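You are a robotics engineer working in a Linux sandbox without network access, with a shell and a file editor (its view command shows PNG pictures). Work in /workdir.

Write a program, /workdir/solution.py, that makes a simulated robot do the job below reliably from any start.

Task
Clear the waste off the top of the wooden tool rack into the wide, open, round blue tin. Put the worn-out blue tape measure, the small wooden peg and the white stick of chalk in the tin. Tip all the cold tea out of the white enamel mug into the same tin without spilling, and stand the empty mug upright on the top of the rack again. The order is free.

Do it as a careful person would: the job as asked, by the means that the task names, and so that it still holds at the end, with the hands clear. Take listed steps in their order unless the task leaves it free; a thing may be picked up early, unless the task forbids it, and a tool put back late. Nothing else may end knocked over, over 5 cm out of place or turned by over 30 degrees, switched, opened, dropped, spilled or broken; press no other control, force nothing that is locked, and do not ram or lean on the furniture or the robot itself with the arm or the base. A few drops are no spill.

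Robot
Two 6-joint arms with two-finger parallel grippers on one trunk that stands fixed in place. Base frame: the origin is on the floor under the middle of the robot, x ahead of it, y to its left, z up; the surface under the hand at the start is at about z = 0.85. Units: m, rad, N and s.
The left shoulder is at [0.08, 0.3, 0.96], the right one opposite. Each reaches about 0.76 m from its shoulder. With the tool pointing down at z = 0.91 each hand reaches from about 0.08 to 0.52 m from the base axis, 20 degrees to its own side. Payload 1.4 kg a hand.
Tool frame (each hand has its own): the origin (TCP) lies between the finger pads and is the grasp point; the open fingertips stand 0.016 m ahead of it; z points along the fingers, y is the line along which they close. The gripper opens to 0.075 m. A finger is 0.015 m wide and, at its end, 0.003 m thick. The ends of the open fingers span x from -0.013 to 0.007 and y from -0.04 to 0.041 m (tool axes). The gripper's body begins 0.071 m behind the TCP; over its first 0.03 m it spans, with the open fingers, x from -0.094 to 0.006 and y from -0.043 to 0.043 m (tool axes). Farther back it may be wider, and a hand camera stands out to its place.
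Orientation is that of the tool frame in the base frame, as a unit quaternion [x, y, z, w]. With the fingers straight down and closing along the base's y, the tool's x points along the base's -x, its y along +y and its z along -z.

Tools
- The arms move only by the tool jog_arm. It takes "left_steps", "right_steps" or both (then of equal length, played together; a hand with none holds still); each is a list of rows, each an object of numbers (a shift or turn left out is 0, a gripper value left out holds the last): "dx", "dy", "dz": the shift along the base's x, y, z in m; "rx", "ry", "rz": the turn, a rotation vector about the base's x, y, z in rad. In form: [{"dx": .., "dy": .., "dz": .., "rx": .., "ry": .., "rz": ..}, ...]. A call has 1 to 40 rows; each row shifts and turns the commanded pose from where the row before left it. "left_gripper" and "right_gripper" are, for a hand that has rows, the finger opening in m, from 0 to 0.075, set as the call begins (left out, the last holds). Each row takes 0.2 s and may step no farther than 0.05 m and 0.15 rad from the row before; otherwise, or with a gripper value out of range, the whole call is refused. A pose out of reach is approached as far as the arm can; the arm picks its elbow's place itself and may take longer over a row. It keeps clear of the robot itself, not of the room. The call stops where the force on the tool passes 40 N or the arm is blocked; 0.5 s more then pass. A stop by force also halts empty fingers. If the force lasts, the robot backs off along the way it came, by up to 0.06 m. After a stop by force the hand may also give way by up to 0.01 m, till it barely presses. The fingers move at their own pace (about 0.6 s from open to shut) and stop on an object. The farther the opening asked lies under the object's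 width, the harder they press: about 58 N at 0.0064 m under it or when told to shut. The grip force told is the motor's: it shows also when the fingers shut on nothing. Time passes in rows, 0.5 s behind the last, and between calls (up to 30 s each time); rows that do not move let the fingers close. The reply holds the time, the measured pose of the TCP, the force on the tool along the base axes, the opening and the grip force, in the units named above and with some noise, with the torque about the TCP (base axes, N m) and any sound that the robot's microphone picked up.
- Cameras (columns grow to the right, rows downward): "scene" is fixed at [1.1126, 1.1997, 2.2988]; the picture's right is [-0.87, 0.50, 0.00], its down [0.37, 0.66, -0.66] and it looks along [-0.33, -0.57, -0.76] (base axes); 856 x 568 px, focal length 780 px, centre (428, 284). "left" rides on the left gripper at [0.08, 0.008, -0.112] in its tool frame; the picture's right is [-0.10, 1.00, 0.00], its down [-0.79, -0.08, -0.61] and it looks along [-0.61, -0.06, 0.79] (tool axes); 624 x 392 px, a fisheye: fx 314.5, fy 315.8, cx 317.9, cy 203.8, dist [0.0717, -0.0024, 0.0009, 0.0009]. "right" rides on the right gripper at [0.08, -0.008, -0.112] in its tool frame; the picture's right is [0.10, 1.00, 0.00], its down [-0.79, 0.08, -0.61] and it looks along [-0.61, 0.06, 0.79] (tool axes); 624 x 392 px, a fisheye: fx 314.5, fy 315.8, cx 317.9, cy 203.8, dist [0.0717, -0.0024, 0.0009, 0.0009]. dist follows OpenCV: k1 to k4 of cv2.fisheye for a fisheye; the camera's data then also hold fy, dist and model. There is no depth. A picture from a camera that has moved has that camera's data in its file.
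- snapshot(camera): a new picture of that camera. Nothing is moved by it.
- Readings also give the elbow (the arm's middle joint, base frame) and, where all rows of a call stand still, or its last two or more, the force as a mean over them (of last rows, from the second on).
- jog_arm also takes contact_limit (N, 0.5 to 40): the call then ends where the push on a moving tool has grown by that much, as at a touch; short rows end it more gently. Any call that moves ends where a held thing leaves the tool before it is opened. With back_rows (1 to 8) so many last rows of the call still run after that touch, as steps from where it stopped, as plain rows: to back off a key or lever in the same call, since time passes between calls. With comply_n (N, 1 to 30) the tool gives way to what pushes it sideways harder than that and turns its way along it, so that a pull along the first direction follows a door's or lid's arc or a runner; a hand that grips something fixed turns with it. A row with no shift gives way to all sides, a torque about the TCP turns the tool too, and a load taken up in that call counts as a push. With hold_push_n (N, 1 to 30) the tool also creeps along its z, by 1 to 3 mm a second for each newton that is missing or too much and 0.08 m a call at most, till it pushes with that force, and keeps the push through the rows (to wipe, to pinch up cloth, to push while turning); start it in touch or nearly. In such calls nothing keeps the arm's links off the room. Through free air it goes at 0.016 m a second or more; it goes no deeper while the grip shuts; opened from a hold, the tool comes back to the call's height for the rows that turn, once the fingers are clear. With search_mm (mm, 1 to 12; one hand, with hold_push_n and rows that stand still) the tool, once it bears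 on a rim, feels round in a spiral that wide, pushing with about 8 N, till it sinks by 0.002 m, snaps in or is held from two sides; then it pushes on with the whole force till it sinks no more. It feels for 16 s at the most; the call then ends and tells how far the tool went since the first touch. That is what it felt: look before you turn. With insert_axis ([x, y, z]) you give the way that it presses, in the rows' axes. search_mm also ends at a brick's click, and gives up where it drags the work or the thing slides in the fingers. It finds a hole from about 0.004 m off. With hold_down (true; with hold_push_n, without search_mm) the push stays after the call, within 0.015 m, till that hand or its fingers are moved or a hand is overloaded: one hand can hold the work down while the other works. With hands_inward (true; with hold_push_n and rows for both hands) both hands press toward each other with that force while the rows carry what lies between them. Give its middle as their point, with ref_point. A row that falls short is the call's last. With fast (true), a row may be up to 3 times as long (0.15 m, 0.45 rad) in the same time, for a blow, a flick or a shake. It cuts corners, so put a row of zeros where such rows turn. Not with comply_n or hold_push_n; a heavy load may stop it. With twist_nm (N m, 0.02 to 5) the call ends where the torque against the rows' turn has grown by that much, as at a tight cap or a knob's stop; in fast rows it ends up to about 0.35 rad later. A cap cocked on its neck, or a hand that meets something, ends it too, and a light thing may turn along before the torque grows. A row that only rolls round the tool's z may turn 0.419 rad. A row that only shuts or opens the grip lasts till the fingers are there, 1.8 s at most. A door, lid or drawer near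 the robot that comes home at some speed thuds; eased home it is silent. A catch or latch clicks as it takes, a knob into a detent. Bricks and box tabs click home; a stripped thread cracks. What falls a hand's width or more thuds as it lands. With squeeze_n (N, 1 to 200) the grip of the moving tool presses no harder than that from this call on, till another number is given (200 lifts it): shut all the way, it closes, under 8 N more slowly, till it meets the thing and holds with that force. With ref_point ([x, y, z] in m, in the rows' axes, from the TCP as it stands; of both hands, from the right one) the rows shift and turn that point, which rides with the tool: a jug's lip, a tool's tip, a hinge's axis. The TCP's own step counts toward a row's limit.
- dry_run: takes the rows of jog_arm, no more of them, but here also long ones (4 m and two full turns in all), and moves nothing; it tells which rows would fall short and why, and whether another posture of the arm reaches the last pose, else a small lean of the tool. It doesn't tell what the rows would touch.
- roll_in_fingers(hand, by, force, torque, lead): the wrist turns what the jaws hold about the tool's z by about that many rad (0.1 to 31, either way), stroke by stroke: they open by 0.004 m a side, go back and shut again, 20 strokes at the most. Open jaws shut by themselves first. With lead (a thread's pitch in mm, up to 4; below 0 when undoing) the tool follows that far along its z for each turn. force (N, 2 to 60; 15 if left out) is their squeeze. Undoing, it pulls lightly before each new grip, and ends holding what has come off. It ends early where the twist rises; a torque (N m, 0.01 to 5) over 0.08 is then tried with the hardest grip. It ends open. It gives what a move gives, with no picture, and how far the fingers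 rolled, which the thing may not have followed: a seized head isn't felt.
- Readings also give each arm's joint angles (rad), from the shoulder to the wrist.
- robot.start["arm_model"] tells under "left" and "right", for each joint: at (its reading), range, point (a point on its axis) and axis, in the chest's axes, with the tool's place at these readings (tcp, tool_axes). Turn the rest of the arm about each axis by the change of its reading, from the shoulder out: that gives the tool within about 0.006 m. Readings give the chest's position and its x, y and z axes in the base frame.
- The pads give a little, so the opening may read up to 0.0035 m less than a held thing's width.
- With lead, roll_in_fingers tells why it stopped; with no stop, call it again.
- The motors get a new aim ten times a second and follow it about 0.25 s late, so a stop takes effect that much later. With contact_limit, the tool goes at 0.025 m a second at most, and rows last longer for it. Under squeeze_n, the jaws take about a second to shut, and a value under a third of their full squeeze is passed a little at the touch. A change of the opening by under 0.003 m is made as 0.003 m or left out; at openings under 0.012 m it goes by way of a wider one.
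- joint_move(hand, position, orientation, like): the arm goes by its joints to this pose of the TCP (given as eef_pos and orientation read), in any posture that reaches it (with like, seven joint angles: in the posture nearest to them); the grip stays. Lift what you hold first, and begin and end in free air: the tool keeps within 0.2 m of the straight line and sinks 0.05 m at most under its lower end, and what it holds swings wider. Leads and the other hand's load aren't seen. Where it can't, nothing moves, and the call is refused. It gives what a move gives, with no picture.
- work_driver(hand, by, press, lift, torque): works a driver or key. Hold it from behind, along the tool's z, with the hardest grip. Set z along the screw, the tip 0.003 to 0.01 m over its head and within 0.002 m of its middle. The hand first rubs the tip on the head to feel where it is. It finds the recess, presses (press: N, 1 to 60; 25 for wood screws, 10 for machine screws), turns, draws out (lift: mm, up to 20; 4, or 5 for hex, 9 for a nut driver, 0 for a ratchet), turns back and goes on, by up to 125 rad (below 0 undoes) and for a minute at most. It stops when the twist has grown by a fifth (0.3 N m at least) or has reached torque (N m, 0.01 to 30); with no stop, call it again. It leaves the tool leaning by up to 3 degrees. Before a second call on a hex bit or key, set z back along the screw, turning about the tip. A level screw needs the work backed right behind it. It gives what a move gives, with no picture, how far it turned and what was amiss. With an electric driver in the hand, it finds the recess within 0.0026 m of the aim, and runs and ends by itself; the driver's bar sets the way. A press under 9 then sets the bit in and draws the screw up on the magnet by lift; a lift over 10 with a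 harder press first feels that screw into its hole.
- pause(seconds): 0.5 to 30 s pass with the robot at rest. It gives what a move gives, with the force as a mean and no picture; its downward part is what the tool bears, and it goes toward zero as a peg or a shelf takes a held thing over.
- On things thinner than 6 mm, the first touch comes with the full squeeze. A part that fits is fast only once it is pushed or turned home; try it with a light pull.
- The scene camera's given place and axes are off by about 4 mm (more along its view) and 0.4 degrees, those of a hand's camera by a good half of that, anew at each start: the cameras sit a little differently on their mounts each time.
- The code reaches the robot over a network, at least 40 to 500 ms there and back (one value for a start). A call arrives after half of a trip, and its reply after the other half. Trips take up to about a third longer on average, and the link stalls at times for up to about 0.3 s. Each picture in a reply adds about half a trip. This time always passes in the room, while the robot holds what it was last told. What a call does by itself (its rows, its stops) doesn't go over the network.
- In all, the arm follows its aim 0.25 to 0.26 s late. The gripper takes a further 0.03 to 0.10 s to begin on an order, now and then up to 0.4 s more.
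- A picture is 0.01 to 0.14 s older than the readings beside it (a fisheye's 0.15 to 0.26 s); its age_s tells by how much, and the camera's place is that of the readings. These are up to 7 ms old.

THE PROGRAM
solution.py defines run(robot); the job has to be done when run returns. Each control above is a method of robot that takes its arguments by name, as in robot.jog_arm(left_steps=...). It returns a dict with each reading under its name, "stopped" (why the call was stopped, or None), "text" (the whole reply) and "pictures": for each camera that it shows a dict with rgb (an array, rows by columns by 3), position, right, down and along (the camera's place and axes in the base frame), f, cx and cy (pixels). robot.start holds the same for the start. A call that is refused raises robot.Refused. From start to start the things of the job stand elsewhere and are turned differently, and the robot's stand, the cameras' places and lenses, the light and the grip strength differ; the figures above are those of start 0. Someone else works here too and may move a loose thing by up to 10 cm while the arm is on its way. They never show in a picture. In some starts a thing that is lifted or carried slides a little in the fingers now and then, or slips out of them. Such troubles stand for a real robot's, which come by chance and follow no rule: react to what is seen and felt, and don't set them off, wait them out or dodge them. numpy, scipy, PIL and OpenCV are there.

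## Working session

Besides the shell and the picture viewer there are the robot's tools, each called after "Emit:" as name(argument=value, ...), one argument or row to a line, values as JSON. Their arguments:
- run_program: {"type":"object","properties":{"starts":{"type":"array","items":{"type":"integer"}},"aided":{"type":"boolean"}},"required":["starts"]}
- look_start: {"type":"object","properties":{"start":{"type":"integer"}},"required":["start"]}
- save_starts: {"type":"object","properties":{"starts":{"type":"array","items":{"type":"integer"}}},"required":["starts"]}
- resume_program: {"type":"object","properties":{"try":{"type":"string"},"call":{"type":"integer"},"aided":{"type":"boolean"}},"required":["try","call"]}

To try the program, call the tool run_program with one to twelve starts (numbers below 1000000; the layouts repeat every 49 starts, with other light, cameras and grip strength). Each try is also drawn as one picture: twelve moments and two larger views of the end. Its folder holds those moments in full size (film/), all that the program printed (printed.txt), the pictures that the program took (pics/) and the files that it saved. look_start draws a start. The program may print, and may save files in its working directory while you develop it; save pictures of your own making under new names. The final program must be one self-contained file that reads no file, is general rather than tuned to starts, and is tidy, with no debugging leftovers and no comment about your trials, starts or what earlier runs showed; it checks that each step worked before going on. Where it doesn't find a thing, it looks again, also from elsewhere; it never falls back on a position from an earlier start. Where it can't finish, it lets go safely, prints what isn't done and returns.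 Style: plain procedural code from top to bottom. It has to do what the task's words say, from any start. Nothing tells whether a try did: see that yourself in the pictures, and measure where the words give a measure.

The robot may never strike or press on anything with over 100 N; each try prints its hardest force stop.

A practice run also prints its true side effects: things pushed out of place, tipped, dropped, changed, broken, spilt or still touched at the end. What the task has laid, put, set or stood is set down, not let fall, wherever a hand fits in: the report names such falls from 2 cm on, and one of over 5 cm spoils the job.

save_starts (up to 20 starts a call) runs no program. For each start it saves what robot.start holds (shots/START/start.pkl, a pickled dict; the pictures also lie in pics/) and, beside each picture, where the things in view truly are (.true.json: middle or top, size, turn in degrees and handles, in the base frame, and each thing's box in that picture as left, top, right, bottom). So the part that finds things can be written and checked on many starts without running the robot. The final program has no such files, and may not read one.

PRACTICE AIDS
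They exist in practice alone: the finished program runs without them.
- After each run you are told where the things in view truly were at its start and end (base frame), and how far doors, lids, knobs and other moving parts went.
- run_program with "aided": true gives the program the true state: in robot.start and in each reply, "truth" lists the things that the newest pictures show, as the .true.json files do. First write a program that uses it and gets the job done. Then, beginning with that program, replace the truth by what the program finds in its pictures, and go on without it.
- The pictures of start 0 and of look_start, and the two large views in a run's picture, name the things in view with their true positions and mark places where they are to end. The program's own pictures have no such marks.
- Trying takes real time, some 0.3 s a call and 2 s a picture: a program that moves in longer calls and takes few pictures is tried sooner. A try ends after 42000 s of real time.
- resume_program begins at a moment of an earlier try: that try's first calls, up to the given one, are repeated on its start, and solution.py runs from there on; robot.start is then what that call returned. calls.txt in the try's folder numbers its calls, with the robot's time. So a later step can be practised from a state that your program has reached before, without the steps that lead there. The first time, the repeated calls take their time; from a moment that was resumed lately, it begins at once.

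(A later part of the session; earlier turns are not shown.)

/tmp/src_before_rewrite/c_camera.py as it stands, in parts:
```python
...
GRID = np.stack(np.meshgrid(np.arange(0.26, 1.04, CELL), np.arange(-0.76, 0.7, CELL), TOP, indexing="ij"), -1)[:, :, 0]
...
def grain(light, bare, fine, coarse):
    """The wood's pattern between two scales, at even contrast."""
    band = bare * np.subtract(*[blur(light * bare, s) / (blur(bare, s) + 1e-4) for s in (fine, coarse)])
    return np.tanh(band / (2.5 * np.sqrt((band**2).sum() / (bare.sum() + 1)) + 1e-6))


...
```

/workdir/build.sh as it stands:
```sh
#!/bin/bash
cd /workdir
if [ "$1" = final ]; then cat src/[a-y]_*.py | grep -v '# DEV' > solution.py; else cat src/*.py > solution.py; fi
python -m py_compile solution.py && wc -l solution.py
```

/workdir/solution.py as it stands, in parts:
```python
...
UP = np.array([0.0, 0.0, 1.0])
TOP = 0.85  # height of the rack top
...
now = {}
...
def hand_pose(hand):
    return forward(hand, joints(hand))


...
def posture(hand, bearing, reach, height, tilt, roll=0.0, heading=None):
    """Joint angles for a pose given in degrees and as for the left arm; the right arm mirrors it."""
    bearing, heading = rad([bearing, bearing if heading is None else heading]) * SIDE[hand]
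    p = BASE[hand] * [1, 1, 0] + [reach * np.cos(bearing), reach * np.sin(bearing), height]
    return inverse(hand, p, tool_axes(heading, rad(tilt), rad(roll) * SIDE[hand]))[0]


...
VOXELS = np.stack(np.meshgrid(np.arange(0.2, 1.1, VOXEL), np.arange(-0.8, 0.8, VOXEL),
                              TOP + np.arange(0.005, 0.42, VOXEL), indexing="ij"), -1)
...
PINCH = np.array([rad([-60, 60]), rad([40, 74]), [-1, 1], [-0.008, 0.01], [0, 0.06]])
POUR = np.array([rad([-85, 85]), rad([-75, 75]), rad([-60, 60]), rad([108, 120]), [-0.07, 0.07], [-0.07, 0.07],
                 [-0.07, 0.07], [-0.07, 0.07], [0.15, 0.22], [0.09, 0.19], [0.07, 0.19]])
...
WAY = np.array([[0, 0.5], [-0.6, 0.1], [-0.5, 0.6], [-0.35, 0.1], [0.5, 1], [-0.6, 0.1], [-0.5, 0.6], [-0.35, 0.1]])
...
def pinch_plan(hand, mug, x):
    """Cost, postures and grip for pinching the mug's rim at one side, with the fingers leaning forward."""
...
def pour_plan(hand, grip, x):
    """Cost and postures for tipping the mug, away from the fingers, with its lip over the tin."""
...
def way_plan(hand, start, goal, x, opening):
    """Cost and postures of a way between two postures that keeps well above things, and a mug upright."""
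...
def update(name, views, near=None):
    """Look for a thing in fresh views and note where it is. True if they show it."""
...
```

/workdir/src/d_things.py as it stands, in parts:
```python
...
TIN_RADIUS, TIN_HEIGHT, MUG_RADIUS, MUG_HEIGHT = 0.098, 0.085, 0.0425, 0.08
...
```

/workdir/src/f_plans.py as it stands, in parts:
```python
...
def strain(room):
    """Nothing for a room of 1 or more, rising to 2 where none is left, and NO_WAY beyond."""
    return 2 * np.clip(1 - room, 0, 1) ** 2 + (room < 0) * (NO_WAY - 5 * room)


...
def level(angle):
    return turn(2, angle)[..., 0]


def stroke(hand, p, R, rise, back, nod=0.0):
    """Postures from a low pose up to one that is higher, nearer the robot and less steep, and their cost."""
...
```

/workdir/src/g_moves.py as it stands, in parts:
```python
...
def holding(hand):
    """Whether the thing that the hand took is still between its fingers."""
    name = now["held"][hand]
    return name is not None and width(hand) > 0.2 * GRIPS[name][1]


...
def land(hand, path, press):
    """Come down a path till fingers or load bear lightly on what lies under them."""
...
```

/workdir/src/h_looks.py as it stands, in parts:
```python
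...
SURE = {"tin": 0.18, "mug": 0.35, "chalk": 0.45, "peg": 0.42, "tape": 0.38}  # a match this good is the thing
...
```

```bash
cd /workdir && cat src/f_plans.py src/g_moves.py
```

```text
# ---------------------------------------------------------------- planning

NO_WAY = 10.0  # a plan that costs this much breaks a limit
PAD = np.array([0.001, 0.0, 0.008])  # the middle of a fingertip's pad
GRIPS = {  # opening on the way in, width when held, squeeze in N, tolerable skew in degrees
    "chalk": (0.045, 0.012, 15, 22), "peg": (0.055, 0.019, 20, 22), "tape": (0.072, 0.032, 55, 12),
    "fallen tape": (0.075, 0.066, 55, 5), "mug": (0.045, 0.009, 55, 0),
}
# Ranges of the numbers that the plans are made of.
TAKE = np.array([rad([-100, 100]), rad([0, 62]), rad([-150, 150]), [0, 0.05]])
PUT = np.array([rad([-100, 100]), rad([0, 62]), rad([-150, 150]), [-1, 1], [-1, 1], [0, 0.09], rad([0, 25])])
PINCH = np.array([rad([-60, 60]), rad([40, 74]), [-1, 1], [-0.008, 0.01], [0, 0.06]])
POUR = np.array([rad([-85, 85]), rad([-75, 75]), rad([-60, 60]), rad([108, 120]), [-0.07, 0.07], [-0.07, 0.07],
                 [-0.07, 0.07], [-0.07, 0.07], [0.15, 0.22], [0.09, 0.19], [0.07, 0.19]])
STAND = np.array([rad([-50, 50]), [-1, 1], [-1, 1], [0, 0.05]])
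WAY = np.array([[0, 0.5], [-0.6, 0.1], [-0.5, 0.6], [-0.35, 0.1], [0.5, 1], [-0.6, 0.1], [-0.5, 0.6], [-0.35, 0.1]])


def search(cost, ranges, count=1500, rounds=10):
    """The cheapest numbers within their ranges, by rounds of sampling round the best so far."""
    low, high = ranges.T
    x = rng.uniform(low, high, (2 * count, len(low)))
    for k in range(rounds):
        costs = cost(x)
        order = np.argsort(costs)
        best, least = x[order[:max(40 - 4 * k, 8)]], costs[order[0]]
        mixed = np.where(rng.random((count, len(low))) < 0.85, *best[rng.integers(len(best), size=(2, count))])
        nudge = rng.normal(size=mixed.shape) * (rng.random(mixed.shape) < 0.6) * (high - low) * 0.2 * 0.78**k
        x = np.vstack([best, np.clip(mixed + nudge, low, high)])
    return best[:1], least


def strain(room):
    """Nothing for a room of 1 or more, rising to 2 where none is left, and NO_WAY beyond."""
    return 2 * np.clip(1 - room, 0, 1) ** 2 + (room < 0) * (NO_WAY - 5 * room)


def bearing(hand, p):
    return np.arctan2(p[..., 1] - BASE[hand][1], p[..., 0] - BASE[hand][0])


def level(angle):
    return turn(2, angle)[..., 0]


def stroke(hand, p, R, rise, back, nod=0.0):
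    """Postures from a low pose up to one that is higher, nearer the robot and less steep, and their cost."""
    f = np.linspace(0, 1, 5)
    out = bearing(hand, p)[:, None]
    p = p[:, None] + rise * f[:, None] * UP - (back[:, None] * f**2)[..., None] * level(out)
    q, room = inverse(hand, p, turn(2, out) @ turn(1, -np.reshape(nod, (-1, 1)) * f) @ turn(2, -out) @ R[:, None])
    return q, strain(room.min(1)) + 3 * back + 0.5 * nod + 0.05 * (q[:, 0, 4:] ** 2).sum(1)


def lowest(points, R):
    return (points @ flip(R))[..., 2].min(-1)


def load_of(name, grip):
    """The points of a held thing in the tool frame; a grip is the thing's pose in that frame."""
    return placed(BODIES[name], *grip)[..., None, :, :]


def take_plan(hand, thing, x):
    """Cost, postures (from the grasp up) and grip for taking a thing by its sides."""
    name = thing["name"]
    opening, held, _, tolerable = GRIPS[name]
    R = tool_axes(bearing(hand, thing["p"]) + x[:, 0], x[:, 1], x[:, 2])
    closing = R[:, :, 1] @ thing["R"]
    closing *= np.sign(closing[:, 1:2])
    skew, lean = np.arctan2(-closing[:, 0], closing[:, 1]), np.arcsin(closing[:, 2])
    middle = thing["p"] + UP * SHAPES[name][:, 2].max() / 2
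    p = middle - R @ ([-0.002, 0.0, 0.0] if name == "tape" else PAD)
    if name != "tape":
        p[:, 2] = TOP + (0.008 if name == "fallen tape" else 0.0) - lowest(np.vstack(fingers(held)), R)
    q, cost = stroke(hand, p, R, 0.08 if name == "tape" else 0.065, x[:, 3])
    cost += strain(gap(hand, q, opening, skip=[name.split()[-1]], landing=True).min(1) / 0.02)
    cost += (skew / rad(tolerable)) ** 2 + (lean / rad(min(tolerable, 14))) ** 2 + 0.7 * x[:, 1] ** 2
    seated = flip(R) @ thing["R"] @ turn(2, skew) @ turn(0, lean)
    return cost, q, (apply(flip(R), middle - p) * [1, 0, 1] - seated[..., 2] * SHAPES[name][:, 2].max() / 2, seated)


def spot_on_rack(x, skip, taker, handy):
    """Places on the rack top for pairs of numbers from -1 to 1; they cost if cramped or far from the taker."""
    p = np.c_[now["rack"] + x[:, 0] * (RACK_DEPTH / 2 - 0.09), 0.45 * x[:, 1], np.full(len(x), TOP)]
    space = np.minimum(free_space(p + 0.02 * UP, skip), span(p, now["things"]["tin"]["p"]) - TIN_RADIUS)
    return p, strain((space - 0.06) / 0.06) + (np.maximum(span(p, BASE[taker]) - handy, 0) / 0.06) ** 2


def put_plan(hand, name, grip, x, taker):
    """Cost, postures and resting pose for laying a held thing on the rack for a taker, or else in the tin."""
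    skip, in_tin = [name.split()[-1]], taker is None
    if in_tin:
        spot = now["things"]["tin"]["p"] + np.c_[0.06 * x[:, 3:5], np.full(len(x), 0.002)]
        cost = strain((0.06 - span(spot, now["things"]["tin"]["p"])) / 0.015)
    else:
        spot, cost = spot_on_rack(x[:, 3:5], skip, taker, 0.45)
    R = tool_axes(bearing(hand, spot) + x[:, 0], x[:, 1], x[:, 2])
    opening = min(GRIPS[name][1] + 0.018, 0.075)
    middle = grip[0] + grip[1][..., 2] * SHAPES[name][:, 2].max() / 2
    p = spot - apply(R, middle)
    p[:, 2] = spot[:, 2] - np.minimum(lowest(placed(SHAPES[name], *grip), R), lowest(np.vstack(fingers(opening)), R))
    axes = R @ grip[1]
    fall = (p + apply(R, middle) - spot)[:, 2] - SHAPES[name][:, 2].max() / 2
    cost += (fall / (0.015 if in_tin else 0.004)) ** 2 + 0.5 * x[:, 1] ** 2
    if "tape" in name:
        cost += (np.arccos(np.clip(axes[:, 2, 2], -1, 1)) / rad(14 if in_tin else 7)) ** 2
    q, effort = stroke(hand, p, R, 0.115 if in_tin else 0.065, x[:, 5], x[:, 6])
    cost += effort + strain(gap(hand, q, opening, load_of(name, grip), skip, landing=True).min(1) / 0.03)
    return cost, q, (spot, turn(2, np.arctan2(axes[:, 1, 0], axes[:, 0, 0])))


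def pinch_plan(hand, mug, x):
    """Cost, postures and grip for pinching the mug's rim at one side, with the fingers leaning forward."""
    heading, tilt, side = bearing(hand, mug["p"]) + x[:, 0], x[:, 1], np.where(x[:, 2] > 0, 1.0, -1.0)
    R, ahead, outward = tool_axes(heading, tilt), level(heading), level(heading + side * np.pi / 2)
    depth = np.minimum((0.033 - 0.0075 / np.cos(tilt)) / np.tan(tilt) + 0.003, 0.016)
    offset = 0.037 * outward + (MUG_HEIGHT - depth)[:, None] * UP
    q, cost = stroke(hand, mug["p"] + offset + x[:, 3:4] * ahead, R, 0.06, x[:, 4])
    cost += strain(gap(hand, q, GRIPS["mug"][0], skip=["mug"], landing=True).min(1) / 0.015)
    cost += strain((np.arccos(np.clip(outward @ mug["R"][:, 0], -1, 1)) - rad(42)) / rad(25))
    cost += ((x[:, 3] - 0.009) / 0.015) ** 2 + (np.maximum(tilt - rad(56), 0) / rad(12)) ** 2
    drooped = turn(1, rad(-6)) @ flip(R) @ turn(2, heading) @ turn(0, side * rad(5)) @ turn(2, -heading)
    return cost, q, (apply(drooped, -offset - 0.003 * ahead), drooped @ mug["R"])


def tool_for(p, R, grip):
    """The tool's pose that gives a held thing the pose p, R."""
    axes = R @ flip(grip[1])
    return p - apply(axes, grip[0]), axes


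def pour_plan(hand, grip, x):
    """Cost and postures for tipping the mug, away from the fingers, with its lip over the tin."""
    tin = now["things"]["tin"]["p"]
    f = np.linspace(0, 1, 7)
    pinch = apply(flip(grip[1]), -grip[0])
    lip_side = np.arctan2(-pinch[..., 1], -pinch[..., 0]) + x[:, 0]
    fingers_side = np.arctan2(grip[1][..., 2, 1], grip[1][..., 2, 0])
    direction = (bearing(hand, tin) + lip_side - fingers_side + x[:, 1])[:, None] + x[:, 2:3] * (f - 0.5)
    R = turn(2, direction) @ turn(1, rad(20) + (x[:, 3:4] - rad(20)) * f) @ turn(2, -lip_side)[:, None]
    shift = x[:, None, 4:6] * (1 - f)[:, None] + x[:, None, 6:8] * f[:, None]
    height = x[:, 8:11] @ np.maximum(1 - np.abs(2 * f - np.arange(3)[:, None]), 0)
    lip = MUG_RADIUS * level(lip_side) + MUG_HEIGHT * UP
    p = tin + np.concatenate([shift, height[..., None]], -1) - apply(R, lip[:, None])
    q, room = inverse(hand, *tool_for(p, R, (grip[0][..., None, :], grip[1][..., None, :, :])))
    cost = strain(room.min(1)) + strain(gap(hand, q, 0.01, load_of("mug", grip), ["mug"]).min(1) / 0.025)
    cost += strain((rad(45) - np.abs(np.diff(q, axis=1)).max((1, 2))) / rad(20))
    stream = np.maximum(np.linalg.norm(shift, axis=-1), np.linalg.norm(shift + 0.035 * level(direction)[..., :2], axis=-1))
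    cost += strain((TIN_RADIUS - 0.022 - stream[:, 1:].max(1)) / 0.045) + strain((TIN_RADIUS - 0.01 - stream[:, 0]) / 0.02)
    cost += strain((np.abs(wrap(lip_side)) - rad(25)) / rad(35))
    cost += ((height[:, 2:].mean(1) - 0.08) / 0.07) ** 2 + ((rad(120) - x[:, 3]) / rad(14)) ** 2 + 0.4 * x[:, 0] ** 2
    return cost + min(max(span(tin, BASE[hand]) - 0.62, 0) / 0.06, 2) ** 2, q


def stand_plan(hand, grip, x, taker):
    """Cost, postures and pose for standing the mug on the rack, within a taker's reach."""
    spot, cost = spot_on_rack(x[:, 1:3], ["mug"], taker, 0.53)
    cost += span(spot, now["things"]["mug"]["p"])
    R = turn(2, bearing(hand, spot) + x[:, 0] - np.arctan2(grip[1][..., 2, 1], grip[1][..., 2, 0]))
    q, effort = stroke(hand, *tool_for(spot, R, grip), 0.06, x[:, 3])
    cost += effort + strain(gap(hand, q, GRIPS["mug"][0], load_of("mug", grip), ["mug"], landing=True).min(1) / 0.025)
    return cost, q, (spot, R)


def way_plan(hand, start, goal, x, opening):
    """Cost and postures of a way between two postures that keeps well above things, and a mug upright."""
    name, grip = now["held"][hand], now["grip"][hand]
    vias = [start + v[:, :1] * (goal - start) + np.c_[0 * v[:, 0], v[:, 1], v[:, 2], v[:, 3] - v[:, 1] - v[:, 2], 0 * v[:, :2]]
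            for v in (x[:, :4], x[:, 4:])]
    knots = np.stack(np.broadcast_arrays(start, *vias, goal), 1)
    f = np.linspace(0, 1, 6, endpoint=False)[:, None]
    q = (knots[:, :-1, None] * (1 - f) + knots[:, 1:, None] * f).reshape(len(x), -1, 6)
    gaps = gap(hand, q, opening, load_of(name, grip) if name else None, [name.split()[-1]] if name else [])
    p, R = forward(hand, q)
    lengths = np.linalg.norm(np.diff(p, axis=1), axis=-1)
    cost = strain((gaps.min(1) - min(gaps[0, 0] - 0.004, 0)) / 0.02) + 2 * lengths.sum(1)
    cost += 15 * (lengths * np.clip(1 - gaps[:, 1:] / 0.07, 0, 1) ** 2).sum(1) + 0.1 * np.abs(np.diff(knots, axis=1)).sum((1, 2))
    cost += strain((np.minimum(knots[:, 1:3] - WAY_LOW, HIGH - knots[:, 1:3]).min((1, 2)) - 0.03) / 0.08)
    if name == "mug":
        cost += strain((rad(30) - np.arccos(np.clip((R @ grip[1])[..., 2, 2].min(1), -1, 1))) / rad(10))
    return cost, knots[:, 1:]


# ---------------------------------------------------------------- moving

MUG_SAG = np.array([0.0, -0.028, -0.012, -0.035, 0.0, 0.0])  # about how far the joints give under the mug


def bounded(q):
    return np.clip(q, WAY_LOW + 0.01, HIGH - 0.02)


def lowered(hand, q, depth):
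    p, R = forward(hand, q)
    return inverse(hand, p - depth * UP, R)[0]


def holding(hand):
    """Whether the thing that the hand took is still between its fingers."""
    name = now["held"][hand]
    return name is not None and width(hand) > 0.2 * GRIPS[name][1]


def firm(hand):
    """Whether the fingers still enclose the mug's thick rim, and don't just hold it by their tips."""
    return width(hand) > 0.0055


def relax(hand, sag):
    """Stop pressing on whatever the hand may touch."""
    now["sag"][hand] = sag
    drive(hand, [bounded(joints(hand) + sag)])


def reach(hand, path, tolerance=0.006, **options):
    """Drive a path, making up for the arm's sag, and trim the miss at its end. True if all went well."""
    goal, sag = bounded(path[-1]), now["sag"][hand]
    why = drive(hand, bounded(path + sag), **options)
    for trims_left in (2, 1, 0):
        miss = hand_pose(hand)[0] - forward(hand, goal)[0]
        beyond_sag = np.linalg.norm(np.r_[miss[:2], max(miss[2], 0)])
        if not why and beyond_sag > max(2.5 * tolerance, 0.045 if trims_left else 0.018):
            why = "held up"
            relax(hand, sag)
        if why or np.linalg.norm(miss) < tolerance or not trims_left:
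            break
        now["sag"][hand] = np.clip(now["sag"][hand] + 0.8 * (goal - joints(hand)), -0.07, 0.07)
        why = drive(hand, [bounded(goal + now["sag"][hand])], **options)
    log("reach", hand, why, "miss", (hand_pose(hand)[0] - forward(hand, path[-1])[0]) * 1e3, "sag", now["sag"][hand] * 1e3, "w %.4f" % width(hand))  # DEV
    return not why and (now["held"][hand] is None or holding(hand))


def land(hand, path, press):
    """Come down a path till fingers or load bear lightly on what lies under them."""
    if not reach(hand, path[:-1], step=0.02):
        return False
    now["sag"][hand] = np.zeros(6)
    aim, depth = forward(hand, path[-1])[0][2] - press, press
    for _ in range(3):
        before = hand_pose(hand)[0][2]
        if drive(hand, [bounded(lowered(hand, path[-1], depth))], step=0.008):
            return False
        short = hand_pose(hand)[0][2] - aim
        log("land", hand, "miss", (hand_pose(hand)[0] - forward(hand, path[-1])[0]) * 1e3, "depth %.4f" % depth, now["reading"][hand + "_force"])  # DEV
        if short < 0.002 or before - hand_pose(hand)[0][2] < 0.001:
            break
        depth += min(short + 0.001, 0.006)
    return short < 0.03


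def travel(hand, goal, opening=0.0):
    """Go to a posture by a free way, with the thing that is held or else with this opening."""
    name, start, widest = now["held"][hand], joints(hand), max(opening, width(hand))
    x, cost = search(lambda x: way_plan(hand, start, goal, x, widest)[0], WAY, 300, 6)
    log("travel", hand, "cost %.1f" % cost)  # DEV
    if cost >= NO_WAY + 2:
        return False
    path = way_plan(hand, start, goal, x, widest)[1][0]
    if name:
        return reach(hand, path, 0.01, rest=2, **({"step": 0.02, "swing": 0.07} if name == "mug" else {}))
    now["sag"][hand] = np.zeros(6)
    return reach(hand, path, 0.03, rest=2, **{hand + "_gripper": opening})


def rise(hand, height):
    """Straight up, and a little back so as to stay within reach."""
    p, R = hand_pose(hand)
    q = stroke(hand, p[None], R[None], height, np.array([0.3 * height]), 1.5 * height * (now["held"][hand] != "mug"))[0][0]
    return reach(hand, q[1:], 0.03)


def stand_by(hand):
    """Take an empty hand aside, to where its camera overlooks the rack. True if it is there."""
    goal = posture(hand, *ASIDE)
    if np.abs(joints(hand) - goal).max() < 0.15 or travel(hand, goal, 0.075):
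        return True
    rise(hand, 0.08)
    return travel(hand, goal, 0.075)


def let_go(hand, opening):
    relax(hand, np.zeros(6))
    now["held"][hand] = None
    set_fingers(hand, opening)


def grasp(hand, name):
    """Shut the fingers. True if something of the right width is between them."""
    _, held, squeeze, _ = GRIPS[name]
    set_fingers(hand, 0.0, squeeze_n=squeeze)
    jog(hand, [{}] * 2)
    log("grasp", hand, name, "w %.4f" % width(hand), now["reading"][hand + "_gripper_force"], now["reading"]["stopped"])  # DEV
    now["held"][hand] = name
    return max(held - 0.012, 0.4 * held) < width(hand) < held + 0.012
```

```bash
cd /workdir && cat src/h_looks.py src/i_job.py src/z_dev.py
```

```text
# ---------------------------------------------------------------- looking

SURVEY = [(15, 0.27, 1.05, 12), (-45, 0.33, 1.06, 18), (-28, 0.5, 1.06, 30, -70), (-12, 0.38, 1.07, 24),
          (-3, 0.48, 1.06, 30, 70)]
SURE = {"tin": 0.18, "mug": 0.35, "chalk": 0.45, "peg": 0.42, "tape": 0.38}  # a match this good is the thing


def picture_of(camera):
    picture = now["robot"].snapshot(camera=camera)["pictures"][camera]
    view = make_view(picture, camera, width(camera)) if camera in HANDS else make_view(picture, None, 0.0)
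    keep(view)  # DEV
    return view


def snapshot(camera):
    """A new view. If a hand's view shows enough wood, it also tells that arm's errors in its present posture."""
    view = add_colours([picture_of(camera)])[0]
    if camera in HANDS:
        match = calibrate([view], now["usual error"][camera], 3 * SLACK)[1]
        log("local", camera, "match %.2f" % match, (forward(camera, view["q"], view["error"])[0] - forward(camera, view["q"], now["usual error"][camera])[0]) * 1e3)  # DEV
        now["error"][camera] = view["error"] = view["error"] if match > 0.35 else now["usual error"][camera]
    return view


def sweep(hand):
    """Views from a round of high postures; every later round is swung to one side."""
    swing = rng.uniform(-8, 8) if hand in now["pine"] else 0.0
    views = []
    for side, *rest in SURVEY:
        drive(hand, [posture(hand, side + swing, *rest)], rest=2, **{hand + "_gripper": 0.0})
        views.append(picture_of(hand))
    drive(hand, [posture(hand, *ASIDE)], **{hand + "_gripper": 0.075})
    return add_colours(views)


def survey():
    """Look the rack over, calibrate both arms, and find the things and all that is in the way. Returns the views."""
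    if not all([stand_by(hand) for hand in HANDS]):
        return None
    views = {hand: sweep(hand) for hand in HANDS}
    scene = snapshot("scene")
    if "reference" not in now:
        now["rack"] = find_rack([scene])
        now["reference"] = top_view(scene)
    for hand in HANDS:
        for wanted in (0.45, 0.45, 0.4, 0.35, 0.3):
            error, match = calibrate(views[hand], np.zeros(9), DOUBT)
            if match > wanted:
                break
        else:
            return None
        now["error"][hand] = now["usual error"][hand] = error
        log("calibrated", hand, "%.2f" % match, np.degrees(error[:6]), error[6:] * 1e3)  # DEV
    views = views["left"] + views["right"] + [scene]
    now["rack"] = find_rack(views)
    for name in SURE:
        if (name == "mug" or name not in now["done"]) and not update(name, views):
            now["things"].pop(name, None)
    map_clutter(views)
    now["stale"] = False
    return views


def update(name, views, near=None):
    """Look for a thing in fresh views and note where it is. True if they show it."""
    thing, old = find(name, views, near), now["things"].get(name)
    log("update", name, len(views), thing and (thing["name"], thing["p"] * 1e3, "yaw %.0f score %.2f/%.2f sight %.2f" % (np.degrees(np.arctan2(thing["R"][1, 0], thing["R"][0, 0])), thing["score"], now["runners"], thing["sight"])))  # DEV
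    if thing is None or thing["score"] < SURE[name]:
        now["guess"][name] = thing
        return False
    if old and name == "tin":
        if near is not None and not has_moved(old, thing):
            return True
        for inside in now["done"] - {"mug"}:
            now["things"][inside]["p"] = now["things"][inside]["p"] + thing["p"] - old["p"]
    if old and name == "mug" and near is not None and not has_moved(old, thing):
        thing["R"] = old["R"]
    now["things"][name] = thing
    return True


def has_moved(old, new):
    turned = abs(old["R"][:, 0] @ new["R"][:, 1]) > 0.2 and new["name"] != "mug"
    return span(old["p"], new["p"]) > 0.012 or turned or old["name"] != new["name"]


def nearer_hand(p):
    return min(HANDS, key=lambda hand: span(p, BASE[hand]))


def look_closely(place):
    """Views of a place from three sides by the nearer hand, and one by the scene camera."""
    hand, views = nearer_hand(place), []
    stand_by(other(hand))
    for side, back, roll in ((-10, 0.07, -70), (0, 0.14, 0), (13, 0.07, 70)):
        out = np.clip(span(place, BASE[hand]) - back, 0.24, 0.54 if roll else 0.5)
        side += np.degrees(bearing(hand, place)) * SIDE[hand]
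        if travel(hand, bounded(posture(hand, side, out, 1.05, 12 + 80 * (out - 0.26), roll)), 0.075):
            views.append(snapshot(hand))
    stand_by(hand)
    return views + [snapshot("scene")]


def locate(name):
    """Find the tin and a thing anew, in a survey or else from close to their likeliest places. True if both show."""
    last, views = dict(now["things"]), survey()
    if views is None:
        return False
    for missing in ("tin", name):
        for hint in (last.get(missing), now["guess"].get(missing)):
            if hint and missing not in now["things"] and update(missing, look_closely(hint["p"]), hint["p"]):
                map_clutter(views)
    return "tin" in now["things"] and name in now["things"]


def look_down(hand, name):
    """Check a thing's place from the hand that is about to take it. True if the thing shows."""
    view, thing = snapshot(hand), now["things"][name]
    if name != "mug":
        seen = update(name, [view], thing["p"])
        show(view, [now["things"][name]])  # DEV
        return seen
    starts = thing["p"] + np.vstack([np.zeros(3), ring(0.01, 0.0, 4)])
    fits = [snap("rim", [view], p, thing["R"], np.diag([0.008, 0.008, 0.004, 0, 0, 0])) for p in starts]
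    rim = max(fits, key=lambda fit: fit["score"])
    sight_line = unit(thing["p"] + MUG_HEIGHT * UP - camera_pose(view)[0])
    shift = rim["p"] - thing["p"]
    log("rim", "score %.2f" % rim["score"], shift * 1e3, "along %.1f" % (shift @ sight_line * 1e3))  # DEV
    show(view, [dict(rim, name="mug")])  # DEV
    shift -= 0.7 * (shift @ sight_line) * sight_line  # one picture tells little about distance
    if rim["score"] < 0.5 or np.linalg.norm(shift) > 0.012:
        return False
    now["things"][name] = dict(thing, p=thing["p"] + shift * [1, 1, 0])
    now["error"][hand] = now["error"][hand] - np.r_[np.zeros(8), shift[2]]
    return True


def still_there(hand, name):
    """Whether the hand's camera still shows a thing where the fingers are going for it."""
    view, thing = add_colours([picture_of(hand)])[0], now["things"][name]
    fit = snap(thing["name"], [view], thing["p"], thing["R"], np.diag([0.004, 0.004, 0.002, 0, 0, 0]))
    log("still", name, "score %.2f sight %.2f" % (fit["score"], fit["sight"]), (fit["p"] - thing["p"]) * 1e3)  # DEV
    show(view, [fit])  # DEV
    KEPT[-1]["error"] = now["error"][hand]  # DEV
    return fit["score"] > 0.6 * SURE[name] and span(fit["p"], thing["p"]) < 0.015


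def measure_grip(hand, view):
    """Note the mug's pose in the fingers, as the hand's own camera sees it."""
    (p, R), grip = forward(hand, view["q"]), now["grip"][hand]
    place, axes = p + R @ grip[0], R @ grip[1]
    slides = np.c_[R.T * [[0.006], [0.001], [0.006]], np.zeros((3, 3))]
    pivots = np.array([0.1 * R[:, 1], 0.08 * unit(np.cross(R[:, 1], axes[:, 2]))])
    moves = np.vstack([slides, np.c_[np.cross(pivots, place + 0.03 * axes[:, 2] - p), pivots]])
    before = placed(BODIES["mug"], place, axes)

    def merit(fit):
        return fit["score"] - 20 * np.linalg.norm(placed(BODIES["mug"], fit["p"], fit["R"]) - before, axis=1).mean()

    mug = max((snap("mug", [view], place, axes, size * moves) for size in (0.3, 1, 1, 2)), key=merit)
    log("in hand", "score %.2f" % mug["score"], "rim shift", (R.T @ (mug["p"] + mug["R"][:, 2] * .08 - p) - grip[0] - grip[1][:, 2] * .08) * 1e3, "turn", np.degrees(Rotation.from_matrix(R.T @ mug["R"] @ grip[1].T).as_rotvec()), "up", mug["R"][:, 2] * 57)  # DEV
    show(view, [mug])  # DEV
    if mug["score"] > 0.45:
        now["grip"][hand] = R.T @ (mug["p"] - p), R.T @ mug["R"]


def over_tin(p):
    return span(p, now["things"]["tin"]["p"]) < TIN_RADIUS


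def glance(hand):
    """Check from where the cameras are that nothing has slid or been moved. True if the tin shows where it was."""
    views = [snapshot(camera) for camera in ("scene", other(hand), hand)]
    held, tin = now["held"][hand] or "", now["things"]["tin"]
    if held == "mug":
        measure_grip(hand, views[-1])
    for name in ("mug", "tape"):
        old = now["things"].get(name)
        if old and name not in held and not over_tin(old["p"]):
            new = find(name, views, old["p"])
            log("glance", name, new and ("%.2f" % new["score"], (new["p"] - old["p"]) * 1e3))  # DEV
            if new and new["score"] > 0.5 and span(old["p"], new["p"]) > 0.025:
                now["things"][name], now["stale"] = new, True
    return update("tin", views, tin["p"]) and not has_moved(tin, now["things"]["tin"])


def missed_tin(name, place):
    """Whether a thing that should have come to lie in the tin shows on the rack top near a place."""
    thing = now["things"].pop(name)
    views = look_closely(place)
    update("tin", views, now["things"]["tin"]["p"])
    if update(name, views, place):
        return True
    now["things"][name] = dict(thing, p=now["things"]["tin"]["p"])
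    return False


def mug_stands_empty():
    """Whether the mug shows upright where it was stood, and the views that look down into it show no tea."""
    place = now["things"]["mug"]["p"]
    views = look_closely(place)
    if not update("mug", views, place):
        return False
    opening = np.vstack([ring(0.007 * k, MUG_HEIGHT, 7 * k) for k in range(1, 6)]) + now["things"]["mug"]["p"]
    tea = seen = 0.0
    for view in views:
        uv = project(view, opening)
        clear = sample(view["clear"], uv) * (unit(camera_pose(view)[0] - opening)[:, 2] > 0.55)
        tea, seen = tea + clear @ (sample(view["cool"], uv) < 0.35), seen + clear.sum()
        log("tea", view["hand"], "%.0f of %.0f" % (clear @ (sample(view["cool"], uv) < 0.35), clear.sum()))  # DEV
    return tea <= 0.08 * seen


# ---------------------------------------------------------------- the job

JOBS = {"chalk": "the chalk is not in the tin", "peg": "the peg is not in the tin",
        "mug": "the mug is not emptied and stood back", "tape": "the tape measure is not in the tin"}


def whole_plan(hand, name, taker):
    """The cheapest way to take a thing and, with that grip, to set it down for a taker or else go to the tin."""
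    thing = now["things"][name]
    if name == "mug":
        first, ranges = pinch_plan, (PINCH, STAND if taker else POUR)
    else:
        first, ranges = take_plan, (TAKE, PUT)

    def cost(x):
        effort, _, grip = first(hand, thing, x)
        x = x[:, len(ranges[0]):]
        if name != "mug":
            return effort + put_plan(hand, thing["name"], grip, x, taker)[0]
        return effort + (stand_plan(hand, grip, x, taker) if taker else pour_plan(hand, grip, x))[0]

    x, least = search(cost, np.vstack(ranges))
    log("plan", hand, name, taker, "cost %.1f" % least, np.round(x[0], 3).tolist())  # DEV
    return {"cost": least, "hand": hand, "taker": taker, "take": lambda thing: first(hand, thing, x)}


def choose_plan(name):
    """Straight to the tin with the better hand, or first to a handier place if that is much easier."""
    place = now["things"][name]["p"]
    hand, taker = nearer_hand(place), nearer_hand(now["things"]["tin"]["p"])
    plans = [whole_plan(each, name, None) for each in HANDS if each == hand or span(place, BASE[each]) < 0.78]
    direct = min(plans, key=lambda plan: plan["cost"])
    detour = (1.5 if hand != taker else 3) + 3 * now["passed on"].count(name)
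    if direct["cost"] > detour + 0.5:
        relay = whole_plan(hand, name, taker)
        if relay["cost"] + detour < direct["cost"]:
            return relay
    return direct


def come_down(hand, name, down, watchful):
    """Lower the open fingers round a thing, with a look just above it and one at the end. Else back up again."""
    upright = now["things"][name]["name"] in ("mug", "tape")
    above = 1 if now["things"][name]["name"] == "tape" else 2
    there = reach(hand, down[:above + 1], 0.008, step=0.015, rest=2) and (not watchful or still_there(hand, name))
    if there:
        there = reach(hand, down[above:], 0.003, step=0.015) if upright else land(hand, down[above:], 0.002)
    if there and (not watchful or still_there(hand, name)):
        return True
    reach(hand, down[above::-1], 0.03, step=0.015)
    return False


def lift(hand, name, up):
    """Grasp a thing and lift it. True if it is held; else the hand is left empty above it."""
    shape = now["things"][name]["name"]
    if grasp(hand, shape):
        now["sag"][hand] = MUG_SAG * {"mug": 1.0, "tape": 0.5}.get(name, 0.0)
        if reach(hand, up[1:], 0.01, step=0.006 if name == "mug" else 0.012, rest=2):
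            return True
        if holding(hand):
            land(hand, up[::-1], 0.003)
    let_go(hand, GRIPS[shape][0])
    rise(hand, 0.07)
    return False


def pick_up(name):
    """Take a thing off the rack, following it if it has been moved. Returns the plan, or None."""
    confirmed = False  # whether a survey has just shown the thing where the hand's camera doubted it
    for _ in range(5):
        thing, plan = now["things"][name], choose_plan(name)
        hand = plan["hand"]
        if plan["cost"] >= NO_WAY or not stand_by(other(hand)):
            return None
        if not travel(hand, plan["take"](thing)[1][0, -1], GRIPS[thing["name"]][0]):
            return None
        seen = look_down(hand, name)
        if has_moved(thing, now["things"][name]):
            continue
        _, path, grip = plan["take"](now["things"][name])
        now["grip"][hand] = grip[0][0], grip[1][0]
        if (seen or confirmed) and come_down(hand, name, path[0, ::-1], not confirmed):
            return plan if lift(hand, name, path[0]) else None
        rise(hand, 0.05)
        if not locate(name):
            return None
        confirmed = not has_moved(thing, now["things"][name])
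    return None


def approach(hand, plan, ranges, end):
    """Carry a thing to one end of a plan's path; plan again if it has slid or the tin has been moved."""
    for leeway in (1.5, 3, NO_WAY, NO_WAY):
        x, cost = search(lambda x: plan(x)[0], ranges)
        log("approach", hand, "cost %.1f" % cost, np.round(x[0], 3).tolist())  # DEV
        if cost >= NO_WAY or not travel(hand, plan(x)[1][0, end]):
            return None
        if glance(hand) and plan(x)[0][0] < min(cost + leeway, NO_WAY):
            return plan(x)
        log("again", "cost %.1f" % plan(x)[0][0])  # DEV
    return None


def set_down(hand, name, taker):
    """Set a held thing on the rack for a taker, or else in the tin. True if it was held until it was down."""
    shape = now["held"][hand]
    if name == "mug":
        measure_grip(hand, snapshot(hand))
        found = approach(hand, lambda x: stand_plan(hand, now["grip"][hand], x, taker), STAND, -1)
    else:
        found = approach(hand, lambda x: put_plan(hand, shape, now["grip"][hand], x, taker), PUT, -1)
    if found is None:
        return False
    _, path, (p, R) = found
    if not land(hand, path[0, ::-1], 0.004) or not holding(hand):
        if holding(hand):
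            reach(hand, path[0, -2:], 0.03, step=0.02)
        return False
    let_go(hand, GRIPS["mug"][0] if name == "mug" else min(GRIPS[shape][1] + 0.018, 0.075))
    now["things"][name] = {"name": shape, "p": p[0], "R": R[0]}
    reach(hand, path[0, 1:], 0.03, step=0.02)
    return True


def pour(hand):
    """Tip the mug slowly over the tin, let it drain and right it again. True if it went all the way."""
    measure_grip(hand, snapshot(hand))
    found = firm(hand) and approach(hand, lambda x: pour_plan(hand, now["grip"][hand], x), POUR, 0)
    if not (found and firm(hand)):
        return False
    path, reached = found[1][0], 0
    while reached < len(path) - 1 and reach(hand, path[reached + 1:reached + 2], 0.012, step=0.012, swing=0.04):
        reached += 1
        picture_of("scene") if reached in (3, 6) else None  # DEV
    if holding(hand):
        now["reading"] = now["robot"].pause(seconds=4.0)
        reach(hand, path[reached::-1], 0.015, step=0.02, swing=0.08, rest=2)
    return reached == len(path) - 1


def free_hand(hand):
    """Open a hand that has lost its thing; one that can't go on with its thing first lowers it till it rests."""
    if holding(hand):
        depths = np.arange(0.01, max(hand_pose(hand)[0][2] - TOP, 0.02), 0.01)
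        drive(hand, [bounded(lowered(hand, joints(hand), depth)) for depth in depths], contact_limit=8)
    let_go(hand, np.clip(width(hand) + 0.018, 0.045, 0.075))
    rise(hand, 0.08)


def deal_with(name):
    """One try at getting a thing, or the mug's tea, into the tin. True if it is there afterwards."""
    plan = pick_up(name)
    if plan is None:
        now["stale"] = True
        return False
    hand, taker, done = plan["hand"], plan["taker"], False
    if taker:
        now["passed on"].append(name)
    for _ in range(2):
        if holding(hand) and not (taker or done):
            done = pour(hand) if name == "mug" else set_down(hand, name, None)
    for each in (taker or hand, hand, hand):
        if holding(hand):
            set_down(hand, name, each)
    if now["held"][hand]:
        place = hand_pose(hand)[0] * [1, 1, 0] + TOP * UP
        free_hand(hand)
        now["things"][name]["p"], now["stale"] = place, True
        return name != "mug" and over_tin(place) and not missed_tin(name, place)
    if name == "mug":
        return done and mug_stands_empty()
    return done and (glance(hand) or not missed_tin(name, now["things"][name]["p"]))


def run(robot):
    now.clear()
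    now.update({"robot": robot, "reading": robot.start, "things": {}, "stale": True, "done": set(), "passed on": [],
                "pine": {}, "clutter": np.ones(VOXELS.shape[:3]), "held": dict.fromkeys(HANDS),
                "grip": dict.fromkeys(HANDS), "usual error": {}, "guess": {}})
    now["error"] = {hand: np.zeros(9) for hand in HANDS}
    now["sag"] = {hand: np.zeros(6) for hand in HANDS}
    now["command"] = {hand: joints(hand) for hand in HANDS}
    now["mount"] = {hand: camera_mount(hand) for hand in HANDS}
    try:
        for hand in HANDS:
            p, R = hand_pose(hand)
            drive(hand, [inverse(hand, p + z * UP, R)[0] for z in (0.04, 0.08, 0.11)] + [posture(hand, *ASIDE)])
        for name in 2 * list(JOBS):
            for _ in range(4):
                known = not now["stale"] and "tin" in now["things"] and name in now["things"]
                if name in now["done"] or not (known or locate(name)):
                    break
                if deal_with(name):
                    now["done"].add(name)
                log("=====", name, name in now["done"], now["reading"]["time_s"])  # DEV
        for hand in HANDS:
            stand_by(hand)
    except robot.Refused as refusal:
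        print("A call was refused:", refusal)
        for hand in HANDS:
            if now["held"][hand]:
                free_hand(hand)
    finally:  # DEV
        finish()  # DEV
    for name, text in JOBS.items():
        if name not in now["done"]:
            print("Not done:", text)


import pickle, time
np.set_printoptions(precision=1, suppress=True, linewidth=250)
KEPT = []
def log(*a):
    with open("log.txt", "a") as f: print("%.0f" % now["reading"]["time_s"], *a, file=f)
def keep(view):
    KEPT.append({k: v for k, v in view.items() if k in ("rgb", "position", "right", "down", "along", "f", "fy", "cx", "cy", "dist", "hand")})
    KEPT[-1]["opening"] = width(view["hand"]) if view["hand"] else 0.0
    KEPT[-1]["things"] = {k: dict(v) for k, v in now["things"].items()}
    log("picture", len(KEPT) - 1, view["hand"])
def vs_truth(name, thing):
    return ""
def show(view, things):
    im = view["rgb"][..., ::-1].copy()
    for t in things:
        pts = outline(view, SHAPES[t["name"]], t["p"], t["R"])[0]
        if t["name"] == "mug": pts = np.vstack([pts, HANDLE, ring(MUG_RADIUS, MUG_HEIGHT - .001, 40)])
        for u in project(view, placed(pts, t["p"], t["R"])):
            if np.abs(u).max() < 2000: cv2.circle(im, (int(u[0] + .5), int(u[1] + .5)), 1, (0, 255, 0), -1)
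    cv2.imwrite("show_%03d.jpg" % (len(KEPT) - 1), im[::-1, ::-1])
def finish():
    log("cpu", time.process_time())
    pickle.dump(dict(views=KEPT, error=now["error"], mount=now["mount"], rack=now.get("rack"), height=now.get("height")), open("kept.pkl", "wb"))
```

```bash
cd /workdir && cp -r src src_backup_019 && python - <<'EOF'
import re
def sub(path, old, new):
    s = open(path).read()
    assert s.count(old) == 1, (path, old, s.count(old))
    open(path, "w").write(s.replace(old, new))

sub("src/h_looks.py", '"mug": 0.35, "chalk"', '"mug": 0.55, "chalk"')
sub("src/h_looks.py", 'fit["score"] > 0.6 * SURE[name] and', 'fit["score"] > SURE[name] and')
EOF
./build.sh final; awk 'length > 120 {print FILENAME": "FNR": "length": "$0}' solution.py; python - <<'EOF'
import ast, re, collections
src = open('/workdir/solution.py').read()
tree = ast.parse(src)
names = collections.Counter(n.id for n in ast.walk(tree) if isinstance(n, ast.Name) and isinstance(n.ctx, ast.Load))
for n in tree.body:
    if isinstance(n, ast.FunctionDef):
        if names[n.name] == 0: print("unused function", n.name)
        loc = collections.Counter(m.id for m in ast.walk(n) if isinstance(m, ast.Name) and isinstance(m.ctx, ast.Load))
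        for m in ast.walk(n):
            if isinstance(m, ast.Name) and isinstance(m.ctx, ast.Store) and loc[m.id] == 0 and m.id != "_": print("unused local", n.name, m.id)
        for a in n.args.args:
            if loc[a.arg] == 0: print("unused arg", n.name, a.arg)
    elif isinstance(n, ast.Assign):
        for t in n.targets:
            for m in ast.walk(t):
                if isinstance(m, ast.Name) and isinstance(m.ctx, ast.Store) and names[m.id] == 0: print("unused const", m.id)
print(sorted(set(re.findall(r'now\["([a-z ]+)"\]', src))))
EOF
```

```text
1329 solution.py
solution.py: 338: 122:     return (GRID.reshape(-1, 3)[cells] - p) @ R, grain(light, bare, *scales).ravel()[cells], grain(wanted, known, *scales)
solution.py: 522: 124:         sides = [margin * part for part in (end & (along > 0), end & (along < 0), ~end & (across > 0), ~end & (across < 0))]
solution.py: 523: 121:         steps = [cv2.filter2D(np.float32(total / weight), -1, stamp / stamp.sum() - side / side.sum()) for side in sides]
solution.py: 577: 130:                       + [[-0.044, 0, -0.12, 0.036], [-0.044, 0, -0.166, 0.04], [0.08, 0, -0.115, 0.022], [0.04, 0, -0.125, 0.02]])
solution.py: 785: 123:     stream = np.maximum(np.linalg.norm(shift, axis=-1), np.linalg.norm(shift + 0.035 * level(direction)[..., :2], axis=-1))
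solution.py: 786: 123:     cost += strain((TIN_RADIUS - 0.022 - stream[:, 1:].max(1)) / 0.045) + strain((TIN_RADIUS - 0.01 - stream[:, 0]) / 0.02)
solution.py: 805: 127:     vias = [start + v[:, :1] * (goal - start) + np.c_[0 * v[:, 0], v[:, 1], v[:, 2], v[:, 3] - v[:, 1] - v[:, 2], 0 * v[:, :2]]
solution.py: 814: 129:     cost += 15 * (lengths * np.clip(1 - gaps[:, 1:] / 0.07, 0, 1) ** 2).sum(1) + 0.1 * np.abs(np.diff(knots, axis=1)).sum((1, 2))
solution.py: 902: 123:     q = stroke(hand, p[None], R[None], height, np.array([0.3 * height]), 1.5 * height * (now["held"][hand] != "mug"))[0][0]
unused function run
['clutter', 'command', 'done', 'error', 'grip', 'guess', 'held', 'mount', 'passed on', 'pine', 'rack', 'reading', 'reference', 'robot', 'sag', 'stale', 'things', 'usual error']
```

```bash
cd /workdir && python - <<'EOF'
def sub(path, old, new):
    s = open(path).read()
    assert s.count(old) == 1, (path, old, s.count(old))
    open(path, "w").write(s.replace(old, new))

sub("src/c_camera.py",
'''    return (GRID.reshape(-1, 3)[cells] - p) @ R, grain(light, bare, *scales).ravel()[cells], grain(wanted, known, *scales)
''',
'''    lines = (GRID.reshape(-1, 3)[cells] - p) @ R
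    return lines, grain(light, bare, *scales).ravel()[cells], grain(wanted, known, *scales)
''')
sub("src/d_things.py",
'''        sides = [margin * part for part in (end & (along > 0), end & (along < 0), ~end & (across > 0), ~end & (across < 0))]
        steps = [cv2.filter2D(np.float32(total / weight), -1, stamp / stamp.sum() - side / side.sum()) for side in sides]
''',
'''        parts = end & (along > 0), end & (along < 0), ~end & (across > 0), ~end & (across < 0)
        kernels = [stamp / stamp.sum() - margin * part / (margin * part).sum() for part in parts]
        steps = [cv2.filter2D(np.float32(total / weight), -1, kernel) for kernel in kernels]
''')
sub("src/e_room.py",
'''                      + [[-0.044, 0, -0.12, 0.036], [-0.044, 0, -0.166, 0.04], [0.08, 0, -0.115, 0.022], [0.04, 0, -0.125, 0.02]])
''',
'''                      + [[-0.044, 0, -0.12, 0.036], [-0.044, 0, -0.166, 0.04]]
                      + [[0.08, 0, -0.115, 0.022], [0.04, 0, -0.125, 0.02]])
''')
sub("src/f_plans.py",
'''    stream = np.maximum(np.linalg.norm(shift, axis=-1), np.linalg.norm(shift + 0.035 * level(direction)[..., :2], axis=-1))
    cost += strain((TIN_RADIUS - 0.022 - stream[:, 1:].max(1)) / 0.045) + strain((TIN_RADIUS - 0.01 - stream[:, 0]) / 0.02)
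''',
'''    splash = shift + 0.035 * level(direction)[..., :2]
    to_wall = TIN_RADIUS - np.maximum(np.linalg.norm(shift, axis=-1), np.linalg.norm(splash, axis=-1))
    cost += strain((to_wall[:, 1:].min(1) - 0.022) / 0.045) + strain((to_wall[:, 0] - 0.01) / 0.02)
''')
sub("src/f_plans.py",
'''    vias = [start + v[:, :1] * (goal - start) + np.c_[0 * v[:, 0], v[:, 1], v[:, 2], v[:, 3] - v[:, 1] - v[:, 2], 0 * v[:, :2]]
            for v in (x[:, :4], x[:, 4:])]
''',
'''    vias = [start + v @ np.vstack([goal - start, DETOURS]) for v in (x[:, :4], x[:, 4:])]
''')
sub("src/f_plans.py",
'''[0.5, 1], [-0.6, 0.1], [-0.5, 0.6], [-0.35, 0.1]])
''',
'''[0.5, 1], [-0.6, 0.1], [-0.5, 0.6], [-0.35, 0.1]])
# A way swerves at the shoulder or the elbow, with the hand's pitch kept, or by the pitch alone.
DETOURS = np.array([[0, 1, 0, -1, 0, 0], [0, 0, 1, -1, 0, 0], [0, 0, 0, 1, 0, 0]])
''')
sub("src/f_plans.py",
'''    cost += 15 * (lengths * np.clip(1 - gaps[:, 1:] / 0.07, 0, 1) ** 2).sum(1) + 0.1 * np.abs(np.diff(knots, axis=1)).sum((1, 2))
''',
'''    cost += 15 * (lengths * np.clip(1 - gaps[:, 1:] / 0.07, 0, 1) ** 2).sum(1)
    cost += 0.1 * np.abs(np.diff(knots, axis=1)).sum((1, 2))
''')
sub("src/g_moves.py",
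'''    q = stroke(hand, p[None], R[None], height, np.array([0.3 * height]), 1.5 * height * (now["held"][hand] != "mug"))[0][0]
''',
'''    nod = 0.0 if now["held"][hand] == "mug" else 1.5 * height
    q = stroke(hand, p[None], R[None], height, np.array([0.3 * height]), nod)[0][0]
''')
sub("src/g_moves.py",
'''def firm(hand):''',
'''def report_slip(name):
    print(f"The {name} slipped out of the fingers" + ("; tea may have been spilt." if name == "mug" else "."))


def firm(hand):''')
sub("src/i_job.py",
'''            land(hand, up[::-1], 0.003)
''',
'''            land(hand, up[::-1], 0.003)
        else:
            report_slip(name)
''')
sub("src/i_job.py",
'''    if now["held"][hand]:
        place = hand_pose(hand)[0] * [1, 1, 0] + TOP * UP
''',
'''    if now["held"][hand]:
        if not holding(hand):
            report_slip(name)
        place = hand_pose(hand)[0] * [1, 1, 0] + TOP * UP
''')
EOF
./build.sh final; awk 'length > 120 {print FILENAME": "FNR": "length": "$0}' solution.py; grep -n -i -E "dev|log\(|show\(|keep\(|trial|start [0-9]" solution.py | head -20
```

```text
1344 solution.py
267:    r, g, b = np.log(blur(picture["rgb"], 0.7) + 4).transpose(2, 0, 1)
383:    trials = usual + rng.normal(size=(800 * len(views), 9)) * doubt
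385:        best = trials[np.argsort(-grain_match(views, trials))[:20]]
386:        trials = np.vstack([best] + [best + rng.normal(size=best.shape) * doubt * spread for _ in range(60)])
424:TRIAL_TURNS = {"tape": [0, 45, 90, 135], "fallen tape": [0, 60, 120, 180, 240, 300]}
565:            found += [snap(shape, views, p, turn(2, yaw) @ R, moves) for yaw in rad(TRIAL_TURNS.get(shape, [0]))]
```

```bash
cd /workdir && sed -i 's/\btrials\b/guesses/g' src/c_camera.py && sed -i 's/TRIAL_TURNS/SEED_TURNS/g' src/d_things.py && ./build.sh final && awk 'length > 120' solution.py | wc -l && python - <<'EOF'
import importlib.util, numpy as np, subprocess, types
def load(text):
    m = types.ModuleType("m"); exec(text, m.__dict__); return m
import glob
old = load("".join(l for f in sorted(glob.glob("/workdir/src_backup_019/[a-y]_*.py")) for l in open(f) if "# DEV" not in l))
new = load(open("/workdir/solution.py").read())
for m in (old, new):
    m.now.update({"things": {"tin": {"name": "tin", "p": np.array([.55, .1, .85]), "R": np.eye(3)}, "mug": {"name": "mug", "p": np.array([.5, .35, .85]), "R": np.eye(3)}},
                  "clutter": np.ones(m.VOXELS.shape[:3]), "held": dict.fromkeys(m.HANDS), "grip": dict.fromkeys(m.HANDS), "error": {h: np.zeros(9) for h in m.HANDS}, "rack": .62})
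r = np.random.default_rng(1)
xw = r.uniform(*old.WAY.T, (50, 8)); xp = r.uniform(*old.PINCH.T, (500, 5)); xq = r.uniform(*old.POUR.T, (500, 11))
out = []
for m in (old, new):
    a = m.way_plan("left", m.posture("left", *m.ASIDE), m.posture("left", -20, .4, 1.0, 20), xw, .05)
    g = m.pinch_plan("left", m.now["things"]["mug"], xp)[2]
    out.append((a[0], a[1], m.pour_plan("left", g, xq)[0], m.HAND_BALLS))
print([np.abs(a - b).max() for a, b in zip(*out)])
EOF
cp solution.py final_020.py
```

```text
1344 solution.py
0
[np.float64(1.7763568394002505e-14), np.float64(2.220446049250313e-16), np.float64(2.842170943040401e-14), np.float64(0.0)]
```

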